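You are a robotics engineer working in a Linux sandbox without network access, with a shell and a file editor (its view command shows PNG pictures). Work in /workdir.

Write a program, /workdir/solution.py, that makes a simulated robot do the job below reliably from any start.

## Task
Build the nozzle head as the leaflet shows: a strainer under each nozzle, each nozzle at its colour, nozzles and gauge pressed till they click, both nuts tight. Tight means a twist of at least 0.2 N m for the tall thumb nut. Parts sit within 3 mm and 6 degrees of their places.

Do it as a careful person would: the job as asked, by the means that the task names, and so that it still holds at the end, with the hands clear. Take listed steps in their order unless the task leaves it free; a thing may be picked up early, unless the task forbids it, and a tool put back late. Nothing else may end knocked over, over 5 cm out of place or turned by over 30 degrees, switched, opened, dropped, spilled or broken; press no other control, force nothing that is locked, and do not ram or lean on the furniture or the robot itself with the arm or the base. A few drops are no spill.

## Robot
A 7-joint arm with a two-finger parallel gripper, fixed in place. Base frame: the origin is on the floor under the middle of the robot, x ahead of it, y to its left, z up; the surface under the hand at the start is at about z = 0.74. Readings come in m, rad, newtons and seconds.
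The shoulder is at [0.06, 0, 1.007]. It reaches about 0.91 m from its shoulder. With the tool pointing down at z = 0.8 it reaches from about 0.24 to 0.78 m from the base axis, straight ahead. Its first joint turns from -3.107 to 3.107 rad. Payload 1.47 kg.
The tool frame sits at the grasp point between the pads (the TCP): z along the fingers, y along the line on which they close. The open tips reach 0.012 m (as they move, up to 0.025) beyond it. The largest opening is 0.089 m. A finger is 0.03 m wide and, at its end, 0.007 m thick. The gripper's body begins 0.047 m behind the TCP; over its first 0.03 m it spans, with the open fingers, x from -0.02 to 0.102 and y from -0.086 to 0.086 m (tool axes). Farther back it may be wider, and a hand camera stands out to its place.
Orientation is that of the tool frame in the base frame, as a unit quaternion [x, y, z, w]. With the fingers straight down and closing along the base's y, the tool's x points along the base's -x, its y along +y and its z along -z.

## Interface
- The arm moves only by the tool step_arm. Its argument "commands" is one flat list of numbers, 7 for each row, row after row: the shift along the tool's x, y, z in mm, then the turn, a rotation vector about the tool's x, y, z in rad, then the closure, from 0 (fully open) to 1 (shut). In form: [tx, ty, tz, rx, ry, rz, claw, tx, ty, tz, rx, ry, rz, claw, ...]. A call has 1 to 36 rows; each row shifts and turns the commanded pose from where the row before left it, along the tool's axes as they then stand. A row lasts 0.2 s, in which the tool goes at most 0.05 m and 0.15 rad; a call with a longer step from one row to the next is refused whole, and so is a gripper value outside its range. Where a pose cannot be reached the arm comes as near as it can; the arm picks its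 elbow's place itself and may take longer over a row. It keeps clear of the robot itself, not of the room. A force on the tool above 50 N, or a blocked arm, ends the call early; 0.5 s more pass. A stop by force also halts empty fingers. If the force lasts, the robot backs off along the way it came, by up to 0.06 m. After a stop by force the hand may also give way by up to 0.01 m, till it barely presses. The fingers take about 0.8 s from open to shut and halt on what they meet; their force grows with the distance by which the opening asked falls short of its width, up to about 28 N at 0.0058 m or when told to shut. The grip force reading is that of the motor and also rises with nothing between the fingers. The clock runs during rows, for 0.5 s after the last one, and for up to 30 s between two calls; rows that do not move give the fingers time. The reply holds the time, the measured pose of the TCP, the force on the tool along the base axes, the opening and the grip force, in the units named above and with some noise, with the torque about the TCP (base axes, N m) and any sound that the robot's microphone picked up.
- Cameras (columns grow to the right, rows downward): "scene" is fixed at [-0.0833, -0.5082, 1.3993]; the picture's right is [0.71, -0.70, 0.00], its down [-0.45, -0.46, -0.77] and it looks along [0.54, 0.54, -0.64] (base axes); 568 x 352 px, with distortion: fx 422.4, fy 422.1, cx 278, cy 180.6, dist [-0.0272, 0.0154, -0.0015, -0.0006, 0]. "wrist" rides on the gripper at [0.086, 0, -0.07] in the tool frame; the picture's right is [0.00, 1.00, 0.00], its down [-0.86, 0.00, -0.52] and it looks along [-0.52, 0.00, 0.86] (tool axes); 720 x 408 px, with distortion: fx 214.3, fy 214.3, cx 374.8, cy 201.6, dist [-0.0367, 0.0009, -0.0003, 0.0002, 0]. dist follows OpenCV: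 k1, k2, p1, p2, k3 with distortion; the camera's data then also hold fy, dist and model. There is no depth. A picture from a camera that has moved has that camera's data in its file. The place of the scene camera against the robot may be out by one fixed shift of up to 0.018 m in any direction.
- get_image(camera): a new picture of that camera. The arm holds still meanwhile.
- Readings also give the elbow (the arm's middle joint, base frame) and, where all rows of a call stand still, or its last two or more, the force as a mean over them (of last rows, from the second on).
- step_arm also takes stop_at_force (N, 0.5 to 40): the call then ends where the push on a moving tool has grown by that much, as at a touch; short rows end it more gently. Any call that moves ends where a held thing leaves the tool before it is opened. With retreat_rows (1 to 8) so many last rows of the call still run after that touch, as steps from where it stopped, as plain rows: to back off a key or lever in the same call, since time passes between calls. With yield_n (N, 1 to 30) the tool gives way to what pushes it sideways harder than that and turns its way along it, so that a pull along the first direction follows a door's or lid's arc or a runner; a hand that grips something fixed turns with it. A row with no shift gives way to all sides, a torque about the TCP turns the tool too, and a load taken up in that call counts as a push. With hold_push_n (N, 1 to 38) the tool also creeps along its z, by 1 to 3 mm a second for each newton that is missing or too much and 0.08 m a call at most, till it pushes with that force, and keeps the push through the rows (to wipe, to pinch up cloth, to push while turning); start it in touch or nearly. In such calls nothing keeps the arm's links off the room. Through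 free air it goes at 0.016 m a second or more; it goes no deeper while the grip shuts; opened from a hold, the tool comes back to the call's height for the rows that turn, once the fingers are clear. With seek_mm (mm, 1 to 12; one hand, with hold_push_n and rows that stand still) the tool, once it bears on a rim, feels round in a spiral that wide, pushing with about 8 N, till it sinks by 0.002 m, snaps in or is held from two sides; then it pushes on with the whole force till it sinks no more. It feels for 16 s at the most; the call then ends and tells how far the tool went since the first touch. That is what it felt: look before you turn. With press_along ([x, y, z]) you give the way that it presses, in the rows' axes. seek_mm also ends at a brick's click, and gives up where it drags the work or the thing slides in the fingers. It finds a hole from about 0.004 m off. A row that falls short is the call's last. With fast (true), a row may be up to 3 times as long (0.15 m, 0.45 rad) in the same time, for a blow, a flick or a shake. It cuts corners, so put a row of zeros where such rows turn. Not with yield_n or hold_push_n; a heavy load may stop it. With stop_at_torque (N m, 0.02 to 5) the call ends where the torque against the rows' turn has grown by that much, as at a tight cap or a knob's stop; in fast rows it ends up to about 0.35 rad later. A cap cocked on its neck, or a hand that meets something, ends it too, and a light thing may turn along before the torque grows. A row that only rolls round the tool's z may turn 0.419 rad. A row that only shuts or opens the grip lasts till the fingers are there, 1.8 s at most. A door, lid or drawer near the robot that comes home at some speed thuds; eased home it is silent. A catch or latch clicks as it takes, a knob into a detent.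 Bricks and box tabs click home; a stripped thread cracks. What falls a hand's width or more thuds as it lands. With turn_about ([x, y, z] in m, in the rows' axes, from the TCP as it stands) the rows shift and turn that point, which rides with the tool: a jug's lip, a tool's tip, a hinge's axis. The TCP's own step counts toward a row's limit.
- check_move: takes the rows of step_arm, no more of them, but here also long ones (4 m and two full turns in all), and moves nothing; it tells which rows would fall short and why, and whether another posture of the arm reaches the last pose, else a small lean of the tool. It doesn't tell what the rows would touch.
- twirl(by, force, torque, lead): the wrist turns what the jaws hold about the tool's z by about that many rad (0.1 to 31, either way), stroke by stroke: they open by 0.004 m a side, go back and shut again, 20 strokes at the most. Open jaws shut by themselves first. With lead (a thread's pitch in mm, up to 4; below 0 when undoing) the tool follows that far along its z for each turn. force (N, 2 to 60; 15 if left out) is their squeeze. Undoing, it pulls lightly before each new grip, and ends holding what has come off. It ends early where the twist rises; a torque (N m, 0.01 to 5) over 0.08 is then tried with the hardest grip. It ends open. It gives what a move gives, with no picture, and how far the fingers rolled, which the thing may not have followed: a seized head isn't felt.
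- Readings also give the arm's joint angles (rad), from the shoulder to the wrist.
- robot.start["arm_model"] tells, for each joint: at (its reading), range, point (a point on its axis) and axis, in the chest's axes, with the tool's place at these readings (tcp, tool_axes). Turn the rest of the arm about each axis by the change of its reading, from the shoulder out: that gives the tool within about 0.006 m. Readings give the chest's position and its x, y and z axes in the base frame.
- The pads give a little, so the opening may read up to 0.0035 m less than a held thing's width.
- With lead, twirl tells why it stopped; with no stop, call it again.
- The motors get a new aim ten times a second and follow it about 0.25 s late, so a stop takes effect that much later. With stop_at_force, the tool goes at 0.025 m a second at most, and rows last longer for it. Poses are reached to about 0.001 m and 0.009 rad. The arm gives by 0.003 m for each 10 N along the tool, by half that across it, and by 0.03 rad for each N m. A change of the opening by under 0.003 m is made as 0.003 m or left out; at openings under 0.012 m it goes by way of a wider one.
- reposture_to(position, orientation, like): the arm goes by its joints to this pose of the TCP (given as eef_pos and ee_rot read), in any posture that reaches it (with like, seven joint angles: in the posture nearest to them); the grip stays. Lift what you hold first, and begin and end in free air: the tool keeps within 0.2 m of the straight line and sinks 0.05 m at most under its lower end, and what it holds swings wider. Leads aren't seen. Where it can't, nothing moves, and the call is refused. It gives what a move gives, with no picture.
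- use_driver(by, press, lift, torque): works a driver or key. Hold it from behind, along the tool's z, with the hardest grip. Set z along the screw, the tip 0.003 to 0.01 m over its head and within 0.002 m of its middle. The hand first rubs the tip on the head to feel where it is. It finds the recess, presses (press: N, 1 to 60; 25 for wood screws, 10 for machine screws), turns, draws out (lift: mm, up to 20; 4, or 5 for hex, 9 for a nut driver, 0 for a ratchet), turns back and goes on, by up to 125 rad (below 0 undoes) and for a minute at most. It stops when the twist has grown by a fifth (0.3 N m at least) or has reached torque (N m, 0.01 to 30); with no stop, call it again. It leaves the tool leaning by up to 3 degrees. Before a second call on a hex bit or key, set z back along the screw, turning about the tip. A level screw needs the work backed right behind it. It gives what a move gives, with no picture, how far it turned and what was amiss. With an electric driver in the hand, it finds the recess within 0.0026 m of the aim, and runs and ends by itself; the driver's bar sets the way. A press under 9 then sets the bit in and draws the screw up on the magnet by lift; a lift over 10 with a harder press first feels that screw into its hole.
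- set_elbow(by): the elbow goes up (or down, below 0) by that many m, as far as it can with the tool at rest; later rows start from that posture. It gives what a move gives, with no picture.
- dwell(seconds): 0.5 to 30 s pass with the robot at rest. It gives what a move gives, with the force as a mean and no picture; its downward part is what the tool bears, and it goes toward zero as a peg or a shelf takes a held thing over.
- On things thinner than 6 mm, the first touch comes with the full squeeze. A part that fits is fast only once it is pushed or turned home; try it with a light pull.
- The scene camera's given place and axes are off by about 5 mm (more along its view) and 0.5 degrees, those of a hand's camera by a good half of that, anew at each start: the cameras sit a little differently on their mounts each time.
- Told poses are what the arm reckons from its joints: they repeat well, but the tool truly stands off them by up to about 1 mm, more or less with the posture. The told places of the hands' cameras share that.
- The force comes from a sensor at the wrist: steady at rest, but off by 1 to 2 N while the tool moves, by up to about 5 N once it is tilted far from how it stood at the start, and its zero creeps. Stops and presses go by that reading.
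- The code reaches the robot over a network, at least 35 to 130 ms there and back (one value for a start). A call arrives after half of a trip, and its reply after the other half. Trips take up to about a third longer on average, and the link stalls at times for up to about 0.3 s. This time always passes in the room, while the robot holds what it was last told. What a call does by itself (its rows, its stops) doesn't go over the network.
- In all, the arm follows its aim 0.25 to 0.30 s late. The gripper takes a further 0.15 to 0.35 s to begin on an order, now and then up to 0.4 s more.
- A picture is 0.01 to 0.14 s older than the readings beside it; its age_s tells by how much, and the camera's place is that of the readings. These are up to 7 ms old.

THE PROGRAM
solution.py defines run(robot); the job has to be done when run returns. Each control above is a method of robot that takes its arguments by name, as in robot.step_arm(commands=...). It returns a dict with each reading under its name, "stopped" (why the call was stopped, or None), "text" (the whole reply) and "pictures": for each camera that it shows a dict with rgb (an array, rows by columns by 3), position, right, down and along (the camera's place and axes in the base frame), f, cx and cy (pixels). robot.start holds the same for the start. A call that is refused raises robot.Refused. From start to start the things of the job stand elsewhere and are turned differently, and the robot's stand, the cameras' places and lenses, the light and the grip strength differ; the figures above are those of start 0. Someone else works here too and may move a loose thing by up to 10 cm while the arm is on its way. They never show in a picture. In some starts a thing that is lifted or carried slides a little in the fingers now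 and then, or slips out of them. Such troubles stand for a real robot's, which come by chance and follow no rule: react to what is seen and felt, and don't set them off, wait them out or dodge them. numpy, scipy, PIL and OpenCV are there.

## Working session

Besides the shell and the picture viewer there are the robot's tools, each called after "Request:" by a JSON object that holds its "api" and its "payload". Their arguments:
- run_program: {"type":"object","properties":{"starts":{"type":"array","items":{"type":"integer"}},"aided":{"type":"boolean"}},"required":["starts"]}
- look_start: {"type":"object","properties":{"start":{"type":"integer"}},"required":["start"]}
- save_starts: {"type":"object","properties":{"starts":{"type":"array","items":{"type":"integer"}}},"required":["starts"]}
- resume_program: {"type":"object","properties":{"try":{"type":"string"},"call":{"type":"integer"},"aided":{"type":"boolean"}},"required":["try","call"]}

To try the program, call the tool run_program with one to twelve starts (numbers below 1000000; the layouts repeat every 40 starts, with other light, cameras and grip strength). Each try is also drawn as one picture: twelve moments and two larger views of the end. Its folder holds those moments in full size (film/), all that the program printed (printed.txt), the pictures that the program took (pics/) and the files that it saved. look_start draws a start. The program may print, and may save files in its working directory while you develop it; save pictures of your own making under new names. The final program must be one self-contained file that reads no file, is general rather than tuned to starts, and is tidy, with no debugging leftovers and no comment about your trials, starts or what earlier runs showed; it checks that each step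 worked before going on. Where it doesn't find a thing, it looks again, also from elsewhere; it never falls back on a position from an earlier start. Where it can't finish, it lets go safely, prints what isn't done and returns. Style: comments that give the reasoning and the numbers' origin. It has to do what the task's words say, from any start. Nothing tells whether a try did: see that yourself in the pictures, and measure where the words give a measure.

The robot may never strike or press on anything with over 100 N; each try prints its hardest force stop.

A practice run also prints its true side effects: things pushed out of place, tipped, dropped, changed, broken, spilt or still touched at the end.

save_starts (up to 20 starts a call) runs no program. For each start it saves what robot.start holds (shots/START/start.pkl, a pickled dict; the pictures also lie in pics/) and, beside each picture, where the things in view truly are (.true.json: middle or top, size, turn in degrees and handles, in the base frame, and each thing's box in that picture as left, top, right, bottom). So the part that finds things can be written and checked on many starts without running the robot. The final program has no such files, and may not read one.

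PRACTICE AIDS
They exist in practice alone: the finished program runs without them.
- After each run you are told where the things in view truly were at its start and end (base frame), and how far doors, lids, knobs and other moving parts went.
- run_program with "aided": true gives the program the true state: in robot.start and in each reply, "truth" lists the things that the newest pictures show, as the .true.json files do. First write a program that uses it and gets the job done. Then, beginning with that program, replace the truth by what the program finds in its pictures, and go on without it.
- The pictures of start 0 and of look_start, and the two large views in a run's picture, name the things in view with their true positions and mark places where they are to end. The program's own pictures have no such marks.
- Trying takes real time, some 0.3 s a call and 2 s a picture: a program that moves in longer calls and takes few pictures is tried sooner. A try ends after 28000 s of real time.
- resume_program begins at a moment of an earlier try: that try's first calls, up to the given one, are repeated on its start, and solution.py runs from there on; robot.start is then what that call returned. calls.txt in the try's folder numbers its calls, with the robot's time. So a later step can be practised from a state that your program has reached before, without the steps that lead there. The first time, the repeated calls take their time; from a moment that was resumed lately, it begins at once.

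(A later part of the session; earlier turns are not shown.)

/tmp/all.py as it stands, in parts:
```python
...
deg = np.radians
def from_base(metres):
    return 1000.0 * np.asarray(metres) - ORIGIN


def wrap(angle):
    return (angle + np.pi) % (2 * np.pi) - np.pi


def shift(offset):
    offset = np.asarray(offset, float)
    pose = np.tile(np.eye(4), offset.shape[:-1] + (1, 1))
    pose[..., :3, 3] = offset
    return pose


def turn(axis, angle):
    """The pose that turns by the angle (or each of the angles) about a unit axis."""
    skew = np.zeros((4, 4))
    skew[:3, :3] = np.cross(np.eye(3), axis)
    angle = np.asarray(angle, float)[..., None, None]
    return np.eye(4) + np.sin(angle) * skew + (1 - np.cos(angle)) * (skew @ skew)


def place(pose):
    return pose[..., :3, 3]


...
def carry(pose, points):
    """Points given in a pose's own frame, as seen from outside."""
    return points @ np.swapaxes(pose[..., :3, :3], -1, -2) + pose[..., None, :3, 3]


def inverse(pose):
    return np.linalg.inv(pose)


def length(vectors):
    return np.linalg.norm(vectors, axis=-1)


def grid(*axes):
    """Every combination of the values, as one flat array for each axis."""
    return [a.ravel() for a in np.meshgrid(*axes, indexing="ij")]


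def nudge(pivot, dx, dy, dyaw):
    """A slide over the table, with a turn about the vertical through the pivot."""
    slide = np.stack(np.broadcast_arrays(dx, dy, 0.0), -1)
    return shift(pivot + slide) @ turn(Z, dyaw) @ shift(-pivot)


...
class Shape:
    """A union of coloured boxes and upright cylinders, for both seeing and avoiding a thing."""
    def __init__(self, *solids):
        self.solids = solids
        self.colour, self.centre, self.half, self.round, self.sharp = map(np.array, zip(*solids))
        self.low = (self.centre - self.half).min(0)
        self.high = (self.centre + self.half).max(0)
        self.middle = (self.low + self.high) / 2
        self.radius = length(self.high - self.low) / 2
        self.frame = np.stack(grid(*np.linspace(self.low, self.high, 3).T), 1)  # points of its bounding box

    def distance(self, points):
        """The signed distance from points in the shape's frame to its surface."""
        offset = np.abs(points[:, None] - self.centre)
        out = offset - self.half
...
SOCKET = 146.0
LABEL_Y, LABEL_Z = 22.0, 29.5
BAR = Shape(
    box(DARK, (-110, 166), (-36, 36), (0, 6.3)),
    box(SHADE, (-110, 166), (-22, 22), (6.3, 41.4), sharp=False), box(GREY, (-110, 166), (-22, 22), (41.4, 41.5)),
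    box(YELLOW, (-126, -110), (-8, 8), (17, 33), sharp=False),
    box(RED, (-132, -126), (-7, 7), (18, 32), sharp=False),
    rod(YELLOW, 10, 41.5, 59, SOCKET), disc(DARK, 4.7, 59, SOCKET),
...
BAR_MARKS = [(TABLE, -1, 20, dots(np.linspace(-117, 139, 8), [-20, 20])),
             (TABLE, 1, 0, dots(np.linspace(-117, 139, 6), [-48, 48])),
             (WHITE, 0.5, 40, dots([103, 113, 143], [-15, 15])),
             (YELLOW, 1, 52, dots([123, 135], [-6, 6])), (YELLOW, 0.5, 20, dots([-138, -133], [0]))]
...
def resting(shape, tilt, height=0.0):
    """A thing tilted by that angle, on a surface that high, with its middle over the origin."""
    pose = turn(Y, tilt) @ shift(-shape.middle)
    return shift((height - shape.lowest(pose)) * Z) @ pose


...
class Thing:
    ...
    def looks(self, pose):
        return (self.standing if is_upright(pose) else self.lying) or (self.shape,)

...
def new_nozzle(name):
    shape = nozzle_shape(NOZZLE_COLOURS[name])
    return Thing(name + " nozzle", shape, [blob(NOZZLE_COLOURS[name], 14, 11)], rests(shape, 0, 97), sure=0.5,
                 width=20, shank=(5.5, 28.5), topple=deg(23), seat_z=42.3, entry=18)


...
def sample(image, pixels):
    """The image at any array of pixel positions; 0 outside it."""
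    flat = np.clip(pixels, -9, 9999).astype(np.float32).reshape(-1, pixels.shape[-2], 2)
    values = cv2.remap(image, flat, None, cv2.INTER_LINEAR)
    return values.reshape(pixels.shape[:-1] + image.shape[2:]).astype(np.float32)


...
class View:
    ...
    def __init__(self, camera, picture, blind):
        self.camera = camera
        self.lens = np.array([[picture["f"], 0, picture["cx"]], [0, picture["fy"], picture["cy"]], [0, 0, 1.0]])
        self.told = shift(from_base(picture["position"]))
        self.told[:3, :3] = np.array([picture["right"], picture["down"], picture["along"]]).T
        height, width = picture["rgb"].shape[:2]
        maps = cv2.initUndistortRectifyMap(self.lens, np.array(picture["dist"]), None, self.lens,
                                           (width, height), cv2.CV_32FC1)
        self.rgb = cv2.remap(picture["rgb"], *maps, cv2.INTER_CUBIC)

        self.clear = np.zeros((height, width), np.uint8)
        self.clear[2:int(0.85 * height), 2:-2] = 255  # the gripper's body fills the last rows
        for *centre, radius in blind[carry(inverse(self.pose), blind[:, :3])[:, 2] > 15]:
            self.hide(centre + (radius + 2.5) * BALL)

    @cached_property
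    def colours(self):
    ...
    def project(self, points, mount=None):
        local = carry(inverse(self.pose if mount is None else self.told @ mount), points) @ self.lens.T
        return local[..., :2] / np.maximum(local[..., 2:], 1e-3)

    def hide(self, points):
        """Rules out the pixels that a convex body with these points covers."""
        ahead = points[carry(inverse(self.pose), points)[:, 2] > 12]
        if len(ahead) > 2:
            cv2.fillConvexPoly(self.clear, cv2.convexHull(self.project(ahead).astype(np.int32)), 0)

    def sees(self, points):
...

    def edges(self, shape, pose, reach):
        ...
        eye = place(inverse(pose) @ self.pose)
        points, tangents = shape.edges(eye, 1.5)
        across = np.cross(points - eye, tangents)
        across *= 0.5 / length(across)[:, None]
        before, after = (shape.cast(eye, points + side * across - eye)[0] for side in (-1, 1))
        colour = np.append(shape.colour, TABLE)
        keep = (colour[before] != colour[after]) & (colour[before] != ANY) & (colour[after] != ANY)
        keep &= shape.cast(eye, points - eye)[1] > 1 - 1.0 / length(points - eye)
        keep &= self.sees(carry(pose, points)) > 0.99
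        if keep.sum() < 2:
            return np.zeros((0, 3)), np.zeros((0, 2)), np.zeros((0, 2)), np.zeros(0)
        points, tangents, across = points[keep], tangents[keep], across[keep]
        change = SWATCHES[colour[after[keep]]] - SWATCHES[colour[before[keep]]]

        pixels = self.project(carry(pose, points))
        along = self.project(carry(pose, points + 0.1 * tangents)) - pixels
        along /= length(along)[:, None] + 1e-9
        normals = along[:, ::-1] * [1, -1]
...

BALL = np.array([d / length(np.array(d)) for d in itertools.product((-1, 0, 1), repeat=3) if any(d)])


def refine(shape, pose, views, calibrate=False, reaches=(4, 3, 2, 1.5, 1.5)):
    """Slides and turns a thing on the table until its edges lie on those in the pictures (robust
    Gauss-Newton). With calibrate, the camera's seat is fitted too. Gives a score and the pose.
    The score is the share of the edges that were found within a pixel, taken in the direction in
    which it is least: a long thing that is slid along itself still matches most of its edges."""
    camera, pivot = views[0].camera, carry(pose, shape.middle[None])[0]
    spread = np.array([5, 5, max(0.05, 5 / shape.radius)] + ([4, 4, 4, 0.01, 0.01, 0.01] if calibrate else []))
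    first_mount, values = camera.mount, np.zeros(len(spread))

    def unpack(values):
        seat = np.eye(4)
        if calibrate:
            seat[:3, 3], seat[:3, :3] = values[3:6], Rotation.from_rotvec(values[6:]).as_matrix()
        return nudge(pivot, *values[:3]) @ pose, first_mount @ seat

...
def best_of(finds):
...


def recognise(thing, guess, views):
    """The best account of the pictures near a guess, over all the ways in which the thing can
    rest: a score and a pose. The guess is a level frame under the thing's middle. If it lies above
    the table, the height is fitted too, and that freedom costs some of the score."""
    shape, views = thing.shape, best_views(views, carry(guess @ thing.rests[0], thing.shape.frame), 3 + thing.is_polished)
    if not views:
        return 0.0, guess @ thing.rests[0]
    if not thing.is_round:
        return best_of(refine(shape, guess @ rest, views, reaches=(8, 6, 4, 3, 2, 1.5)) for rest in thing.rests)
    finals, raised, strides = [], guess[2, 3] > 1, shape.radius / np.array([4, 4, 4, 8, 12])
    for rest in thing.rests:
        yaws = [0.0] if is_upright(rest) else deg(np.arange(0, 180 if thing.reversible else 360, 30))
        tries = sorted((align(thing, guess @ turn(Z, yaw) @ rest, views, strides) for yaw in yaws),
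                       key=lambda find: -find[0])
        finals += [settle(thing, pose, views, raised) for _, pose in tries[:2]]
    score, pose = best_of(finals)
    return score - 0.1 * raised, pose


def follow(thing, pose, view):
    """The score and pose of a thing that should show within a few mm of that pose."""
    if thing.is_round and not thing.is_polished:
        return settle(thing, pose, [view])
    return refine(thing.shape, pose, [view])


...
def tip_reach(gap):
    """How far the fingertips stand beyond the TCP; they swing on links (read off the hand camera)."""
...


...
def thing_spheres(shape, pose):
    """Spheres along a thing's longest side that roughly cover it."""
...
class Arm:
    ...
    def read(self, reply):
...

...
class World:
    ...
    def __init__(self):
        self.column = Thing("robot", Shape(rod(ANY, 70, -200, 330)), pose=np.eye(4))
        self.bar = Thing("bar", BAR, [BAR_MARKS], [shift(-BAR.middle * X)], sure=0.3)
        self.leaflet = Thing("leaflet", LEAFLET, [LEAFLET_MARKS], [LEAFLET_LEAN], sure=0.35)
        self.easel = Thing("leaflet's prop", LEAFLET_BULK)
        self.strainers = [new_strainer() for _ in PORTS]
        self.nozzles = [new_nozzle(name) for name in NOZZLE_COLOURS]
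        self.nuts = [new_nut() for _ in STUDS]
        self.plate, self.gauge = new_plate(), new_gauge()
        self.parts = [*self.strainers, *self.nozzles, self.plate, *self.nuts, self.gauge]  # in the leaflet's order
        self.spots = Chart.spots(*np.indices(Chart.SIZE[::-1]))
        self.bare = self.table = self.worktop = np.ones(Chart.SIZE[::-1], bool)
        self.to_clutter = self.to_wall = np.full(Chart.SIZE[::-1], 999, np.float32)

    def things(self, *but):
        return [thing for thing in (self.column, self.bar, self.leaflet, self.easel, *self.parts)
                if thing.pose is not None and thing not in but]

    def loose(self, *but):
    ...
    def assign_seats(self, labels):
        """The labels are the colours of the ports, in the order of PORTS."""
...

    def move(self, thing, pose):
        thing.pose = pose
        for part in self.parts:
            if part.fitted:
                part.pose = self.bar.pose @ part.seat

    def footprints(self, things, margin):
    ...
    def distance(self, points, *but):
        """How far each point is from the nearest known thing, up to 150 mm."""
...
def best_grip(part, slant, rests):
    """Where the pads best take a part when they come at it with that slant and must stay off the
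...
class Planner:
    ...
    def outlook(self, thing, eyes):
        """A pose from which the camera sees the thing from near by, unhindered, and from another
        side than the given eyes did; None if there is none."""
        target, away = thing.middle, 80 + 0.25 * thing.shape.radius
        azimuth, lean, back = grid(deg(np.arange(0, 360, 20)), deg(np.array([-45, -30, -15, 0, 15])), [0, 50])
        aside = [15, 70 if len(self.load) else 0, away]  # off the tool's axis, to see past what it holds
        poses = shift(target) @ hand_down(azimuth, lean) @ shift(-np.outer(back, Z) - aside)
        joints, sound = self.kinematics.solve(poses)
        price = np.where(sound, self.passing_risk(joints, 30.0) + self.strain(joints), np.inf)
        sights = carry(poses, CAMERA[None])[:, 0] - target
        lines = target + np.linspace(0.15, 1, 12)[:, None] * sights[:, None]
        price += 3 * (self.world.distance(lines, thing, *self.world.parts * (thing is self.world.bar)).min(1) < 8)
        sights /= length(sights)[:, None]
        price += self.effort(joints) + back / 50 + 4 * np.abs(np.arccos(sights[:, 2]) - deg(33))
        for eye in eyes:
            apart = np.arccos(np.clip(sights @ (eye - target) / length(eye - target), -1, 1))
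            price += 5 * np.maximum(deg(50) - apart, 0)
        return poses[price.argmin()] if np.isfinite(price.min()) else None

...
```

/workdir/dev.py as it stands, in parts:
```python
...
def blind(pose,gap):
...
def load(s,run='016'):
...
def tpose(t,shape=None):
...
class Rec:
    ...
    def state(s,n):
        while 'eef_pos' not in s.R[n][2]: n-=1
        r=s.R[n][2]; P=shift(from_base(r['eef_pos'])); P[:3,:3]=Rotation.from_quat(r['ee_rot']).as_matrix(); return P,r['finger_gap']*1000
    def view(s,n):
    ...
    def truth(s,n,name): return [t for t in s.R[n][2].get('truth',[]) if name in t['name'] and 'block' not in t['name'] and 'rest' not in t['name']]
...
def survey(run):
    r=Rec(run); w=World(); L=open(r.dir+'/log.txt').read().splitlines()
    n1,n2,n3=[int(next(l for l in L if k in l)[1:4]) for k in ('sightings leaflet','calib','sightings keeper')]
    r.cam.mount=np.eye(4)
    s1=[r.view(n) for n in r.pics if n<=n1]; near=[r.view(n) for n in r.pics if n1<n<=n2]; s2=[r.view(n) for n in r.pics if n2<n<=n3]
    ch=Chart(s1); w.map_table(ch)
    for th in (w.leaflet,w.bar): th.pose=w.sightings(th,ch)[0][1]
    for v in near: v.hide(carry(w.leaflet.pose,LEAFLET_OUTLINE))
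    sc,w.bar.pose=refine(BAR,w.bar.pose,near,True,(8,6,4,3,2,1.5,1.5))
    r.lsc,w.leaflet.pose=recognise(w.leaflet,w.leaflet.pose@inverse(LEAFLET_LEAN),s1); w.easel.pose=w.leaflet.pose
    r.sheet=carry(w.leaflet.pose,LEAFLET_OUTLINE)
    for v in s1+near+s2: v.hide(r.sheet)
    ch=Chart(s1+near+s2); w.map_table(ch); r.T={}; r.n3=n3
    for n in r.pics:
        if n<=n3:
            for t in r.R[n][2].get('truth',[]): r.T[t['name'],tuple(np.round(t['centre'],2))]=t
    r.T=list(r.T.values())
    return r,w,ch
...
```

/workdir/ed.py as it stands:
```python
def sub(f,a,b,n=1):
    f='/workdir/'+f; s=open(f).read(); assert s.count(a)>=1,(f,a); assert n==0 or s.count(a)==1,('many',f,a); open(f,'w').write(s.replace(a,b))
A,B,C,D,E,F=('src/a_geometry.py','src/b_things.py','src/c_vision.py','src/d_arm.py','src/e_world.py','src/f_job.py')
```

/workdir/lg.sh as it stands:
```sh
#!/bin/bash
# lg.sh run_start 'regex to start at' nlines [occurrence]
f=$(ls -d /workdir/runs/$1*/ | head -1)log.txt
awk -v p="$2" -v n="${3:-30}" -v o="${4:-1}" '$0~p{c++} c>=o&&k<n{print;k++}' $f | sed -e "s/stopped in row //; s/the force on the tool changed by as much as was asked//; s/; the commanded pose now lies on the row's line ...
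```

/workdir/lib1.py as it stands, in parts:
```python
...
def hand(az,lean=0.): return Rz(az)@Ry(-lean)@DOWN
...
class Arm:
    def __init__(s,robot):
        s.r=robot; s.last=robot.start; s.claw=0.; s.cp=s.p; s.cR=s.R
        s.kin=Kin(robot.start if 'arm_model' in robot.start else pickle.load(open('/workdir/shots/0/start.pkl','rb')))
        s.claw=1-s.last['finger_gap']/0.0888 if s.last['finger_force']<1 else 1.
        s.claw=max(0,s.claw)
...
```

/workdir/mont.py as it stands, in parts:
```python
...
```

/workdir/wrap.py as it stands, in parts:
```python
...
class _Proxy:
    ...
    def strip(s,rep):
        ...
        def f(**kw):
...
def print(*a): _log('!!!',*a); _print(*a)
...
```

```bash
cd /workdir && export OMP_NUM_THREADS=1 OPENBLAS_NUM_THREADS=1 && cat > t52.py <<'EOF'
from dev import *
import sys
for run in sys.argv[1:]:
    R=[r for r in pickle.load(open(f'runs/{run}/rec.pkl','rb')) if not isinstance(r[2],str)]
    bar=None; line=None
    def stud(b,p):
        S=carry(tpose(b),np.array([[-94,0,0],[94,0,0.]])); return S[length(S[:,:2]-p[:2]).argmin()]
    tw=[n for n,r in enumerate(R) if r[0]=='twirl']
    groups=[]
    for n in tw:
        if groups and n-groups[-1][-1]<=2: groups[-1].append(n)
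        else: groups.append([n])
    for g in groups:
        n0=max(n for n in range(g[0]) if R[n][0]=='get_image' and any('manifold' in t['name'] for t in R[n][2].get('truth',[])))
        n1=min(n for n in range(g[-1],len(R)) if R[n][0]=='get_image' and any('manifold' in t['name'] for t in R[n][2].get('truth',[])))
        b0,b1=[next(t for t in R[n][2]['truth'] if 'manifold' in t['name']) for n in (n0,n1)]
        p=from_base(R[g[0]][2]['eef_pos']); s0,s1=stud(b0,p),stud(b1,p)
        print(run,'stud moved',(s1-s0)[:2].round(1),'dyaw %.1f'%(b1['yaw']-b0['yaw']))
        for n in range(n0+2,g[-1]+1):
            r=R[n][2]
            if 'eef_pos' in r and (R[n][0]=='twirl' or n<g[0]): print('     ',R[n][0][:5],(from_base(r['eef_pos'])-s0).round(1),np.round(r['force'],0),str(r.get('stopped'))[-28:],r.get('fingers rolled',''),r.get('strokes',''))
EOF
python t52.py 024_start{36,28,33,39}
```

```text
024_start36 stud moved [-7.2 -4.2] dyaw -2.0
      step_ [ -0.6  -0.1 112.4] [0. 0. 0.] as far along as the tool got  
      step_ [ -6.8  -4.4 103.7] [-2. -0.  9.] None  
      twirl [ -7.1  -4.8 100.2] [ 0. -0.  1.] None 20.001 7
      twirl [-6.3 -4.9 98.2] [0. 0. 1.] None 16.581 6
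      twirl [ -6.3  -4.4 101.1] [0. 0. 1.] rose to the torque asked for 2.443 3
024_start36 stud moved [-5. 10.] dyaw 0.0
      step_ [ -0.4  -1.  112.4] [ 0.  0. -0.] as far along as the tool got  
      step_ [ -5.5  -3.7 104.1] [  6. -11.   8.] None  
      twirl [ -4.8   8.7 100.7] [0. 1. 1.] None 20.001 7
      twirl [-4.2 10.3 97.5] [0. 0. 1.] None 16.232 6
      twirl [-5.6  9.7 99.2] [-0.  0.  0.] None 7.47 8
      twirl [ -5.    9.  101.9] [-0.  1.  0.] rose to the torque asked for 3.543 5
024_start28 stud moved [0. 0.] dyaw 0.0
      step_ [  0.5   0.2 112.5] [-1.  0. -1.] as far along as the tool got  
      step_ [ -0.7  -1.1 105.7] [0. 1. 1.] pose is now the measured one  
      twirl [ -0.2  -0.2 101.3] [-0. -0.  0.] None 20.001 7
      twirl [ 0.1 -0.6 97.8] [-0. -0. -0.] None 16.581 6
      twirl [ -0.1  -0.2 100.4] [-0. -0.  0.] rose to the torque asked for 4.66 7
024_start28 stud moved [-1. -1.] dyaw 0.0
      step_ [  0.3  -0.4 124.8] [-0. -0. -0.] None  
      step_ [ -0.3  -0.3 112.6] [-0. -0. -0.] as far along as the tool got  
      step_ [ -1.2  -2.2 104.8] [-1. -3.  2.] pose is now the measured one  
      twirl [ -0.4  -2.5 101.6] [ 0. -0.  0.] None 20.001 7
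      twirl [-1.3 -2.4 97.3] [-0. -0. -0.] None 16.755 6
      twirl [ -1.1  -2.3 100.9] [-0.  0.  0.] None 8.657 7
      twirl [ -1.5  -2.  100.7] [0. 0. 0.] rose to the torque asked for 4.625 6
024_start33 stud moved [0. 0.] dyaw 0.0
      step_ [  0.1   0.4 124. ] [ 0.  0. -1.] None  
      step_ [ -0.2  -0.  105.7] [0. 0. 0.] as far along as the tool got  
      twirl [ -0.1   0.5 101.4] [ 0. -0.  0.] None 20.001 7
      twirl [-0.4 -0.6 98.3] [0. 0. 0.] None 17.279 7
      twirl [ -0.7  -0.4 101.3] [ 0. -0. -0.] rose to the torque asked for 0.716 2
024_start33 stud moved [-4.  -4.3] dyaw 1.0
      step_ [  0.1   1.6 112.7] [ 1. -0.  0.] as far along as the tool got  
      step_ [ -4.2  -3.6 104.1] [-1. -1. 10.] None  
      twirl [-4.6 -3.4 99.6] [ 1.  0. -0.] None 20.001 7
      twirl [-4.5 -3.5 97.7] [ 1.  0. -0.] None 17.453 7
      twirl [ -4.1  -3.5 101.3] [0. 0. 0.] rose to the torque asked for 3.334 5
024_start39 stud moved [0. 1.] dyaw 0.0
      step_ [  1.1   0.7 106.5] [ 0. -0.  0.] as far along as the tool got  
      twirl [  1.7   0.3 101.7] [ 0. -0.  0.] None 20.001 7
      twirl [ 1.   0.4 97.8] [ 0. -0.  0.] None 16.581 6
      twirl [  1.    1.  101.1] [ 0. -0.  0.] rose to the torque asked for 2.443 3
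024_start39 stud moved [0. 0.] dyaw 0.0
      step_ [  0.6  -0.9 105.8] [ 1. -1.  0.] as far along as the tool got  
      twirl [  0.1  -0.4 101.2] [ 0. -0.  0.] None 20.001 7
      twirl [-0.1  0.1 99. ] [ 0. -0.  0.] None 16.232 6
      twirl [ -0.4   0.2 100. ] [ 0. -0.  0.] None 7.837 6
      twirl [ -0.3   0.3 100.9] [ 0. -1.  0.] rose to the torque asked for 0.017 2
```

```bash
cd /workdir && ./lg.sh 024_start36 '===== blue' 23; echo; grep -n -B7 -A8 'missed' runs/024_start33/log.txt | cut -c1-150 | tr -s ' '; echo; grep -A9 'left the tool' runs/024_start{26,28}/log.txt | cut -c22-170 | tr -s ' '
```

```text
[236 420s] ===== blue nozzle 18.0
[241 427s] recognise blue nozzle f0 0.77 at [379. 337. 11.] tilt 97 err [ 0.8 -0.9 0.1] ttilt 98 dyaw -0.3
[241 427s] refresh
[241 427s] plan_fitting inf None
[241 427s] plan_staging 7.3 (20, -58)
[245 440s] follow blue nozzle 0.68 moved [-0.3 1.5 0. ] at [379. 339. 11.] tilt 97 err [0.5 0.6 0.1] ttilt 98 dyaw -0.8
[248 446s] !!! Trying again: the fingers missed the blue nozzle.
[248 446s] recover
[250 448s] ===== blue nozzle 18.0
[255 455s] recognise blue nozzle f0 0.72 at [381. 334. 11.] tilt 97 err [ 0.5 -0.8 0.1] ttilt 98 dyaw 12.1
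[255 455s] refresh
[255 455s] plan_fitting inf None
[255 455s] plan_staging 6.5 (20, -58)
[255 455s] SHOVE blue nozzle
[260 474s] ===== blue nozzle 18.0
[264 478s] recognise blue nozzle f0 0.77 at [336. 347. 11.] tilt 97 err [ 0.8 -1. 0.1] ttilt 99 dyaw 102.9
[264 478s] refresh
[264 478s] plan_fitting inf None
[264 478s] plan_staging 5.5 (20, -58)
[267 487s] follow blue nozzle 0.73 moved [0. 0.5 0. ] at [336. 347. 11.] tilt 97 err [ 0.8 -0.5 0.1] ttilt 99 dyaw 103.4
[276 503s] stop3 | row 6: [] z 36.5 gap 20.1 F [ 1. -0. 0.]
[276 503s] let go
[278 506s] ===== blue nozzle 18.0

121-[221 395s] let go
122-[223 399s] ===== blue nozzle 18.0
123-[228 404s] recognise blue nozzle f0 0.73 at [336. 185. 11.] tilt 97 err [-1. 1.6 0.1] ttilt 98 dyaw -1.0
124-[228 404s] refresh
125-[228 404s] plan_fitting inf None
126-[228 404s] plan_staging 4.1 (20, -58)
127-[231 414s] follow blue nozzle 0.72 moved [-1. 0. 0.] at [335. 185. 11.] tilt 97 err [-2. 1.6 0.1] ttilt 98 dyaw 1.6
128:[234 419s] !!! Trying again: the fingers missed the blue nozzle.
129-[234 419s] recover
130-[236 422s] ===== blue nozzle 18.0
131-[241 427s] recognise blue nozzle f0 0.73 at [336. 183. 11.] tilt 97 err [-1.1 1. 0.1] ttilt 98 dyaw 57.2
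132-[241 427s] refresh
133-[241 427s] plan_fitting inf None
134-[241 427s] plan_staging 4.4 (20, -58)
135-[241 427s] SHOVE blue nozzle
136-[246 447s] ===== blue nozzle 18.0

txt:[359 637s] step_arm {} | row 4: the held thing left the tool [] z 91.2 gap 0.0 F [ 0. 1. -1.]
txt-[359 637s] !!! Trying again: the thumb nut has slipped.
txt-[359 637s] recover
txt-[360 639s] ===== thumb nut -94.0
txt-[364 644s] recognise thumb nut f0 0.84 at [343. -90. 13.] tilt 0 err [0.7 0.2 0. ] ttilt 0
txt-[364 644s] refresh
txt-[364 644s] plan_fitting 3.1 (0, 0)
txt-[367 648s] follow thumb nut 0.81 moved [0. 0.2 0. ] at [343. -90. 13.] tilt 0 err [0.7 0.4 0. ] ttilt 0
txt-[373 658s] follow bar 0.64 moved [-0.8 -1.1 0. ] at [348. 159. 36.] tilt 0 err [-0.3 0.4 0.5] ttilt 0 dyaw -0.1
txt-[375 663s] step_arm {'stop_at_force': 3} | row 12: [] z 105.3 gap 25.8 F [ 0. 1. -0.]

txt:[339 625s] step_arm {} | row 4: the held thing left the tool [] z 81.7 gap 0.0 F [-0. -0. -0.]
txt-[339 625s] !!! Trying again: the yellow nozzle has slipped.
txt-[339 625s] recover
txt-[340 627s] ===== yellow nozzle 54.0
txt-[344 631s] recognise yellow nozzle f0 0.71 at [-12. 548. 11.] tilt 97 err [ 0.3 -0.4 0.1] ttilt 98 dyaw -93.1
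txt-[344 631s] refresh
txt-[344 631s] plan_fitting inf None
txt-[344 631s] plan_staging 4.3 (20, -54)
txt-[348 643s] follow yellow nozzle 0.78 moved [-0.2 0.2 0. ] at [-12. 548. 11.] tilt 97 err [ 0. -0.1 0.1] ttilt 98 dyaw -94.7
txt-[357 658s] let go
```

```bash
cd /workdir && export OMP_NUM_THREADS=1 OPENBLAS_NUM_THREADS=1 && cat > t53.py <<'EOF'
from dev import *
for run,ns in (('024_start36',range(246,251)),('024_start33',range(232,237))):
    R=[r for r in pickle.load(open(f'runs/{run}/rec.pkl','rb')) if not isinstance(r[2],str)]
    for n in ns:
        r=R[n][2]; print(run,n,R[n][0],from_base(r['eef_pos']).round(1),round(r['finger_gap']*1000,1),r['finger_force'],np.round(r['force'],0),r['stopped'])
p=new_nozzle('red')
ims=[]
for lean,tilt in ((20,19),(26,15),(32,7.5),(32,23),(-58,-7.5),(-50,-15),(-42,-23)):
    before=deg(97)*np.sign(lean)*1
    for b in (before,-before):
        slant=wrap(deg(lean)+b); t=deg(abs(tilt))*np.sign(b); after=np.degrees(wrap(deg(lean)+b-t))
        if -58.5<after<32.5:
            grip,held=best_grip(p,slant,(resting(p.shape,b,0),resting(p.shape,t,0)))
            print(lean,round(np.degrees(b)),round(np.degrees(t)),'after',round(after),'held',held)
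            im=np.full((260,260,3),255,np.uint8); f=lambda P:(np.c_[P[:,0],-P[:,2]]*4+[130,210]).astype(np.int32)
            for _,c,(r,_,h),_,_ in p.shape.solids: cv2.polylines(im,[f(np.array([[-r,0,c[2]-h],[r,0,c[2]-h],[r,0,c[2]+h],[-r,0,c[2]+h]]))],True,(0,0,255))
            tip=tip_reach(20); cv2.polylines(im,[f(carry(grip,np.array([[-15,0,tip],[15,0,tip],[15,0,tip-40],[-15,0,tip-40]])))],True,(0,0,0))
            cv2.putText(im,f'{lean} {round(after)} h{held}',(3,14),0,.5,(255,0,0)); ims.append(im)
cv2.imwrite('o.png',np.hstack(ims[:6]))
EOF
python t53.py
```

```text
024_start36 246 step_arm [375.6 328.6  65.1] 46.7 0.0 [0. 0. 0.] None
024_start36 247 step_arm [376.9 329.3  31.4] 46.7 0.0 [0. 0. 0.] None
024_start36 248 step_arm [376.9 329.3  31.7] 25.5 27.0 [0. 0. 1.] None
024_start36 249 step_arm [376.9 329.3  31.7] 35.3 0.0 [-0. -0.  0.] None
024_start36 250 step_arm [376.6 329.5 101.8] 35.3 0.0 [-0.  0.  0.] None
024_start33 232 step_arm [344.6 182.1  65.3] 35.2 0.1 [ 1. -0. -0.] None
024_start33 233 step_arm [344.  182.2  31.1] 35.2 0.0 [ 1. -0. -0.] None
024_start33 234 step_arm [343.9 182.1  31.1] 25.5 25.1 [ 1. -0.  0.] None
024_start33 235 step_arm [343.9 182.1  31.1] 35.7 0.1 [ 1. -0.  0.] None
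024_start33 236 step_arm [343.8 182.6 101.2] 35.7 0.0 [ 1. -0. -0.] None
20 -97 -19 after -58 held 17.5
26 -97 -15 after -56 held 9.0
32 -97 -7 after -57 held 4.0
32 -97 -23 after -42 held 4.0
-58 97 7 after 32 held 11.5
-50 97 15 after 32 held 9.5
-42 97 23 after 32 held 6.5
```

View /workdir/o.png

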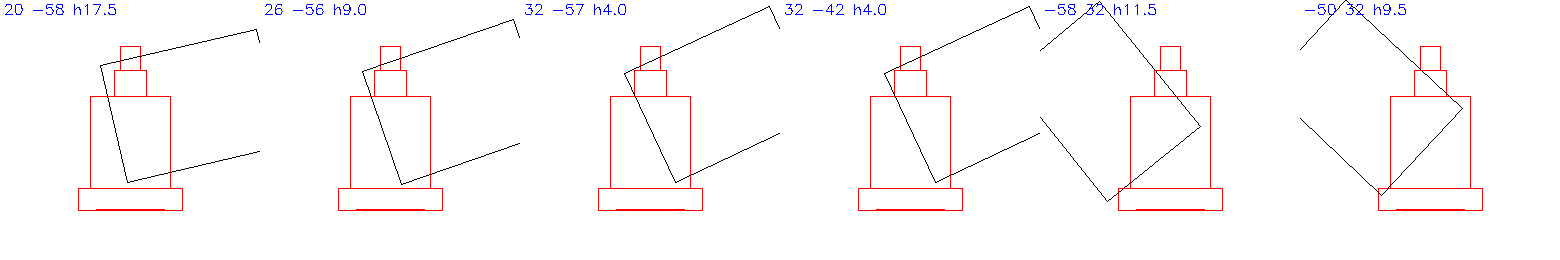

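```bash
cd /workdir
cat > e1.py <<'EOF'
from ed import *
# --- assembly shape for the bar
sub(A,'''        self.frame = np.stack(grid(*np.linspace(self.low, self.high, 3).T), 1)  # points of its bounding box
''','''        self.frame = np.stack(grid(*np.linspace(self.low, self.high, 3).T), 1)  # points of its bounding box

    def joined(self, other, offset):
        return Shape(*self.solids, *((colour, centre + offset, *more) for colour, centre, *more in other.solids))
''')
sub(C,'''        for *centre, radius in blind[carry(inverse(self.pose), blind[:, :3])[:, 2] > 15]:
            self.hide(centre + (radius + 2.5) * BALL)
''','''        for *centre, radius in blind[carry(inverse(self.pose), blind[:, :3])[:, 2] > 15]:
            self.hide(centre + (radius + 2.5) * BALL)
        self.past_hand = self.clear.copy()
''')
sub(C,'''        keep &= self.sees(carry(pose, points)) > 0.99
''','''        keep &= sample(self.past_hand, self.project(carry(pose, points))) > 254
''')
sub(C,'''        return best_of(refine(shape, guess @ rest, views, reaches=(8, 6, 4, 3, 2, 1.5)) for rest in thing.rests)
''','''        return best_of(refine(thing.looks(guess)[0], guess @ rest, views, WIDE_REACHES) for rest in thing.rests)
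''')
sub(C,'''    return refine(thing.shape, pose, [view])
''','''    return refine(thing.looks(pose)[0], pose, [view])


def calibrate(poses, views):
    """Seen from all sides, the bar tells how the camera truly sits on the hand. Of the poses that
    the bar may have, the one that fits best is kept. Gives its score and that pose."""
    camera, fits = views[0].camera, []
    for pose in poses:
        camera.mount = np.eye(4)
        fits.append((*refine(BAR, pose, views, WIDE_REACHES, calibrating=True), camera.mount))
    score, pose, camera.mount = best_of(fits)
    return score, pose
''')
sub(C,'''def refine(shape, pose, views, calibrate=False, reaches=(4, 3, 2, 1.5, 1.5)):''','''def refine(shape, pose, views, reaches=(4, 3, 2, 1.5, 1.5), calibrating=False):''')
sub(C,"With calibrate, the camera's","When calibrating, the camera's")
sub(C,"if calibrate else","if calibrating else")
sub(C,"        if calibrate:","        if calibrating:")
sub(C,'''if any(d)])
''','''if any(d)])
WIDE_REACHES = (8, 6, 4, 3, 2, 1.5, 1.5)
''')
sub(B,'''LABEL_Y, LABEL_Z = 22.0, 29.5
''','''LABEL_Y, LABEL_Z = 22.0, 29.5
PORT_SLIPS = shift(np.outer([0, -36, 36], X))  # slid by one port, the bar looks much the same
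''')
sub(E,'''[BAR_MARKS], [shift(-BAR.middle * X)], sure=0.3)''','''[BAR_MARKS], shift(-BAR.middle * X) @ PORT_SLIPS, sure=0.3)''')
sub(E,'''        return [thing for thing in (self.column, self.bar, self.leaflet, self.easel, *self.parts)
                if thing.pose is not None and thing not in but]
''','''        """All known things but those; with the bar, what is fitted to it is left out too."""
        return [thing for thing in (self.column, self.bar, self.leaflet, self.easel, *self.parts)
                if thing.pose is not None and thing not in but and not (thing.fitted and self.bar in but)]
''')
sub(E,'''        thing.pose = pose
        for part in self.parts:
            if part.fitted:
                part.pose = self.bar.pose @ part.seat
''','''        thing.pose, look = pose, BAR
        for part in self.parts:
            if part.fitted:
                part.pose, look = self.bar.pose @ part.seat, look.joined(part.shape, place(part.seat))
        self.bar.standing = (look,)
''')
sub(E,"self.world.distance(lines, thing, *self.world.parts * (thing is self.world.bar)).min(1)","self.world.distance(lines, thing).min(1)")
EOF
python e1.py && cat > t54.py <<'EOF'
from dev import *
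import sys
for run in sys.argv[1:]:
    r=Rec(run); L=open(r.dir+'/log.txt').read().splitlines()
    labels=eval([l for l in L if 'labels [' in l][-1].split('labels')[1])
    n1,n2=[int(next(l for l in L if k in l)[1:4]) for k in ('sightings leaflet','calib')]
    near=[r.view(n) for n in r.pics if n1<n<=n2]; b=tpose(r.truth(near[0].n,'manifold')[0])
    t=time.time(); sc=[calibrate([b@s],near)[0] for s in (np.eye(4),shift(36*X),shift(-36*X),turn(Z,np.pi),shift(36*X)@turn(Z,np.pi))]; t=time.time()-t
    calibrate([b],near)
    w=World(); w.assign_seats(labels); w.bar.pose=b; cur=None; out=[]
    for l in L:
        if '=====' in l:
            name,x=l.split('===== ')[1].rsplit(' ',1); cur=next(k for k,p in enumerate(w.parts) if p.name==name and p.seat[0,3]==float(x))
            for k,p in enumerate(w.parts): p.fitted=k<cur
            held=False
        if 'let go' in l or 'twirl' in l: held=False
        if 'follow '+(w.parts[cur].name if cur is not None else '#') in l: held=True
        if 'follow bar' in l or 'recognise bar' in l:
            n=int(l[1:4]); tr=r.truth(n,'manifold')
            if not tr: continue
            w.move(w.bar,tpose(tr[0])); ns=[n] if 'follow' in l else [m for m in r.pics if m<=n][-2:]
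            for m in ns:
                v=r.view(m); P,g=r.state(m); p=w.parts[cur]
                if abs(g-p.width)<3.5:
                    gp=best_grip(p,0,(resting(p.shape,0,0),))[0]; S=thing_spheres(p.shape,inverse(gp))
                    for *c,rad in np.c_[carry(P,S[:,:3]),S[:,3]]: v.hide(c+(rad+2.5)*BALL)
                    v.past_hand=v.clear.copy()
                s,pose=follow(w.bar,w.bar.pose,v); wrong=follow(w.bar,nudge(place(w.bar.pose),8,9,0)@w.bar.pose,v)[0]
                out.append('%s%d:%s>%.2f(%.1f|%.2f)'%('R' if len(ns)>1 else '',cur,l.split('bar ')[1].replace('f0 ','')[1:4],s,length((place(pose)-place(w.bar.pose))[:2]),wrong))
    print(run,np.round(sc,2),'%.0fs'%t,' '.join(o for o in out if int(o.strip('R').split(':')[0])>=6).replace('0.','.'))
EOF
export OMP_NUM_THREADS=1 OPENBLAS_NUM_THREADS=1; (python t54.py 024_start{3,36,7} & python t54.py 024_start{28,26,11}; wait)
```

```text
Traceback (most recent call last):
  File "/workdir/t54.py", line 4, in <module>
    r=Rec(run); L=open(r.dir+'/log.txt').read().splitlines()
  File "/workdir/dev.py", line 35, in __init__
    if b: s.cal=refine(BAR,tpose(b[0]),near,True,(8,6,4,3,2,1.5,1.5))
                ~~~~~~^^^^^^^^^^^^^^^^^^^^^^^^^^^^^^^^^^^^^^^^^^^^^^^
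  File "/tmp/all.py", line 521, in refine
    for reach in reaches:
                 ^^^^^^^
TypeError: 'bool' object is not iterable
Traceback (most recent call last):
  File "/workdir/t54.py", line 4, in <module>
    r=Rec(run); L=open(r.dir+'/log.txt').read().splitlines()
  File "/workdir/dev.py", line 35, in __init__
    if b: s.cal=refine(BAR,tpose(b[0]),near,True,(8,6,4,3,2,1.5,1.5))
                ~~~~~~^^^^^^^^^^^^^^^^^^^^^^^^^^^^^^^^^^^^^^^^^^^^^^^
  File "/tmp/all.py", line 521, in refine
    for reach in reaches:
                 ^^^^^^^
TypeError: 'bool' object is not iterable
```

```bash
cd /workdir && sed -i 's/refine(BAR,tpose(b\[0\]),near,True,(8,6,4,3,2,1.5,1.5))/calibrate([tpose(b[0])],near)/; s/refine(BAR,w.bar.pose,near,True,(8,6,4,3,2,1.5,1.5))/calibrate(w.bar.pose@PORT_SLIPS,near)/' dev.py; export OMP_NUM_THREADS=1 OPENBLAS_NUM_THREADS=1; (python t54.py 024_start{3,36,7} & python t54.py 024_start{28,26,11}; wait)
```

```text
024_start3 [0.66 0.33 0.31 0.36 0.33] 5s 6:.69>.65(.6|.01) 6:.73>.58(.6|.02) 7:.78>.72(.5|.03) 7:.76>.69(.5|.03) 8:.00>.00(.0|.00) R8:.15>.58(1.2|.08) R8:.15>.47(.9|.09)
024_start36 [0.64 0.3  0.3  0.3  0.27] 4s 6:.64>.73(1.3|.04) 6:.79>.85(1.6|.04) 7:.79>.74(1.0|.04) 7:.79>.72(1.0|.04) 8:.00>.00(.0|.00) R8:.11>.56(1.2|.07) R8:.11>.49(.9|.03) R8:.69>.49(1.0|.05) R8:.69>.62(.9|.02) 8:.80>.29(1.0|.15) 9:.35>.55(.6|.02) 9:.62>.46(2.9|.08) 10:.75>.58(1.1|.06) 10:.05>.54(1.1|.05) 10:.05>.49(1.2|.08) 10:.08>.33(1.9|.01) 10:.14>.43(1.6|.00) 10:.14>.47(1.2|.06) 10:.00>.54(1.1|.03)
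024_start7 [0.76 0.42 0.31 0.34 0.29] 4s 6:.56>.59(.9|.14) 6:.50>.61(.3|.17) 7:.03>.56(.4|.09) 7:.03>.55(.5|.12) R7:.66>.56(.3|.09) R7:.66>.58(.5|.07) 8:.00>.00(.0|.00) R8:.70>.52(.4|.06) R8:.70>.57(.4|.13) 8:.15>.24(1.4|.02)
024_start28 [0.79 0.35 0.35 0.45 0.36] 4s 6:.75>.67(.2|.21) 6:.75>.74(.1|.19) 7:.61>.70(.3|.06) 7:.73>.76(.1|.09) 8:.00>.00(.0|.00) R8:.51>.50(.6|.02) R8:.51>.53(.1|.08) 8:.79>.36(.3|.04) 9:.57>.41(.5|.17) 9:.38>.42(.7|.05) 10:.20>.43(1.2|.05) R10:.80>.59(1.1|.08) R10:.80>.59(1.3|.06) 10:.72>.58(.8|.08) 11:.63>.43(1.5|.08) 11:.55>.56(1.2|.10)
024_start26 [0.87 0.44 0.36 0.4  0.49] 4s 6:.26>.51(1.4|.24) 6:.27>.52(1.4|.24) R6:.67>.59(1.6|.19) R6:.67>.65(.7|.06) 7:.77>.77(.8|.12) 7:.76>.77(.8|.12) 8:.00>.00(.0|-.00) R8:.71>.58(.9|.12) R8:.71>.61(1.2|.06) 8:.17>.35(2.7|.09) 9:.64>.55(.5|.15) 9:.31>.50(1.3|.11) 10:.52>.43(1.2|.07) 10:.65>.55(1.6|.32) 11:.22>.67(1.4|.17) R11:.76>.58(1.5|.13) R11:.76>.52(1.0|.04) 11:.22>.54(1.4|.17)
024_start11 [0.81 0.4  0.32 0.37 0.32] 4s 6:.27>.63(1.3|.06) 6:.36>.60(1.2|.06) 7:.83>.83(1.0|.05) 7:.73>.74(1.2|.03) 8:.00>.00(.1|-.00) R8:.67>.57(.4|.03) R8:.67>.56(.1|.03) 8:.18>.29(2.1|.03) 9:.61>.57(1.3|.11) 9:.32>.46(2.2|.02) 10:.41>.46(.8|.02) 10:.77>.53(1.5|.02) 11:.56>.48(1.1|.06) 11:.23>.46(1.3|.04)
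```

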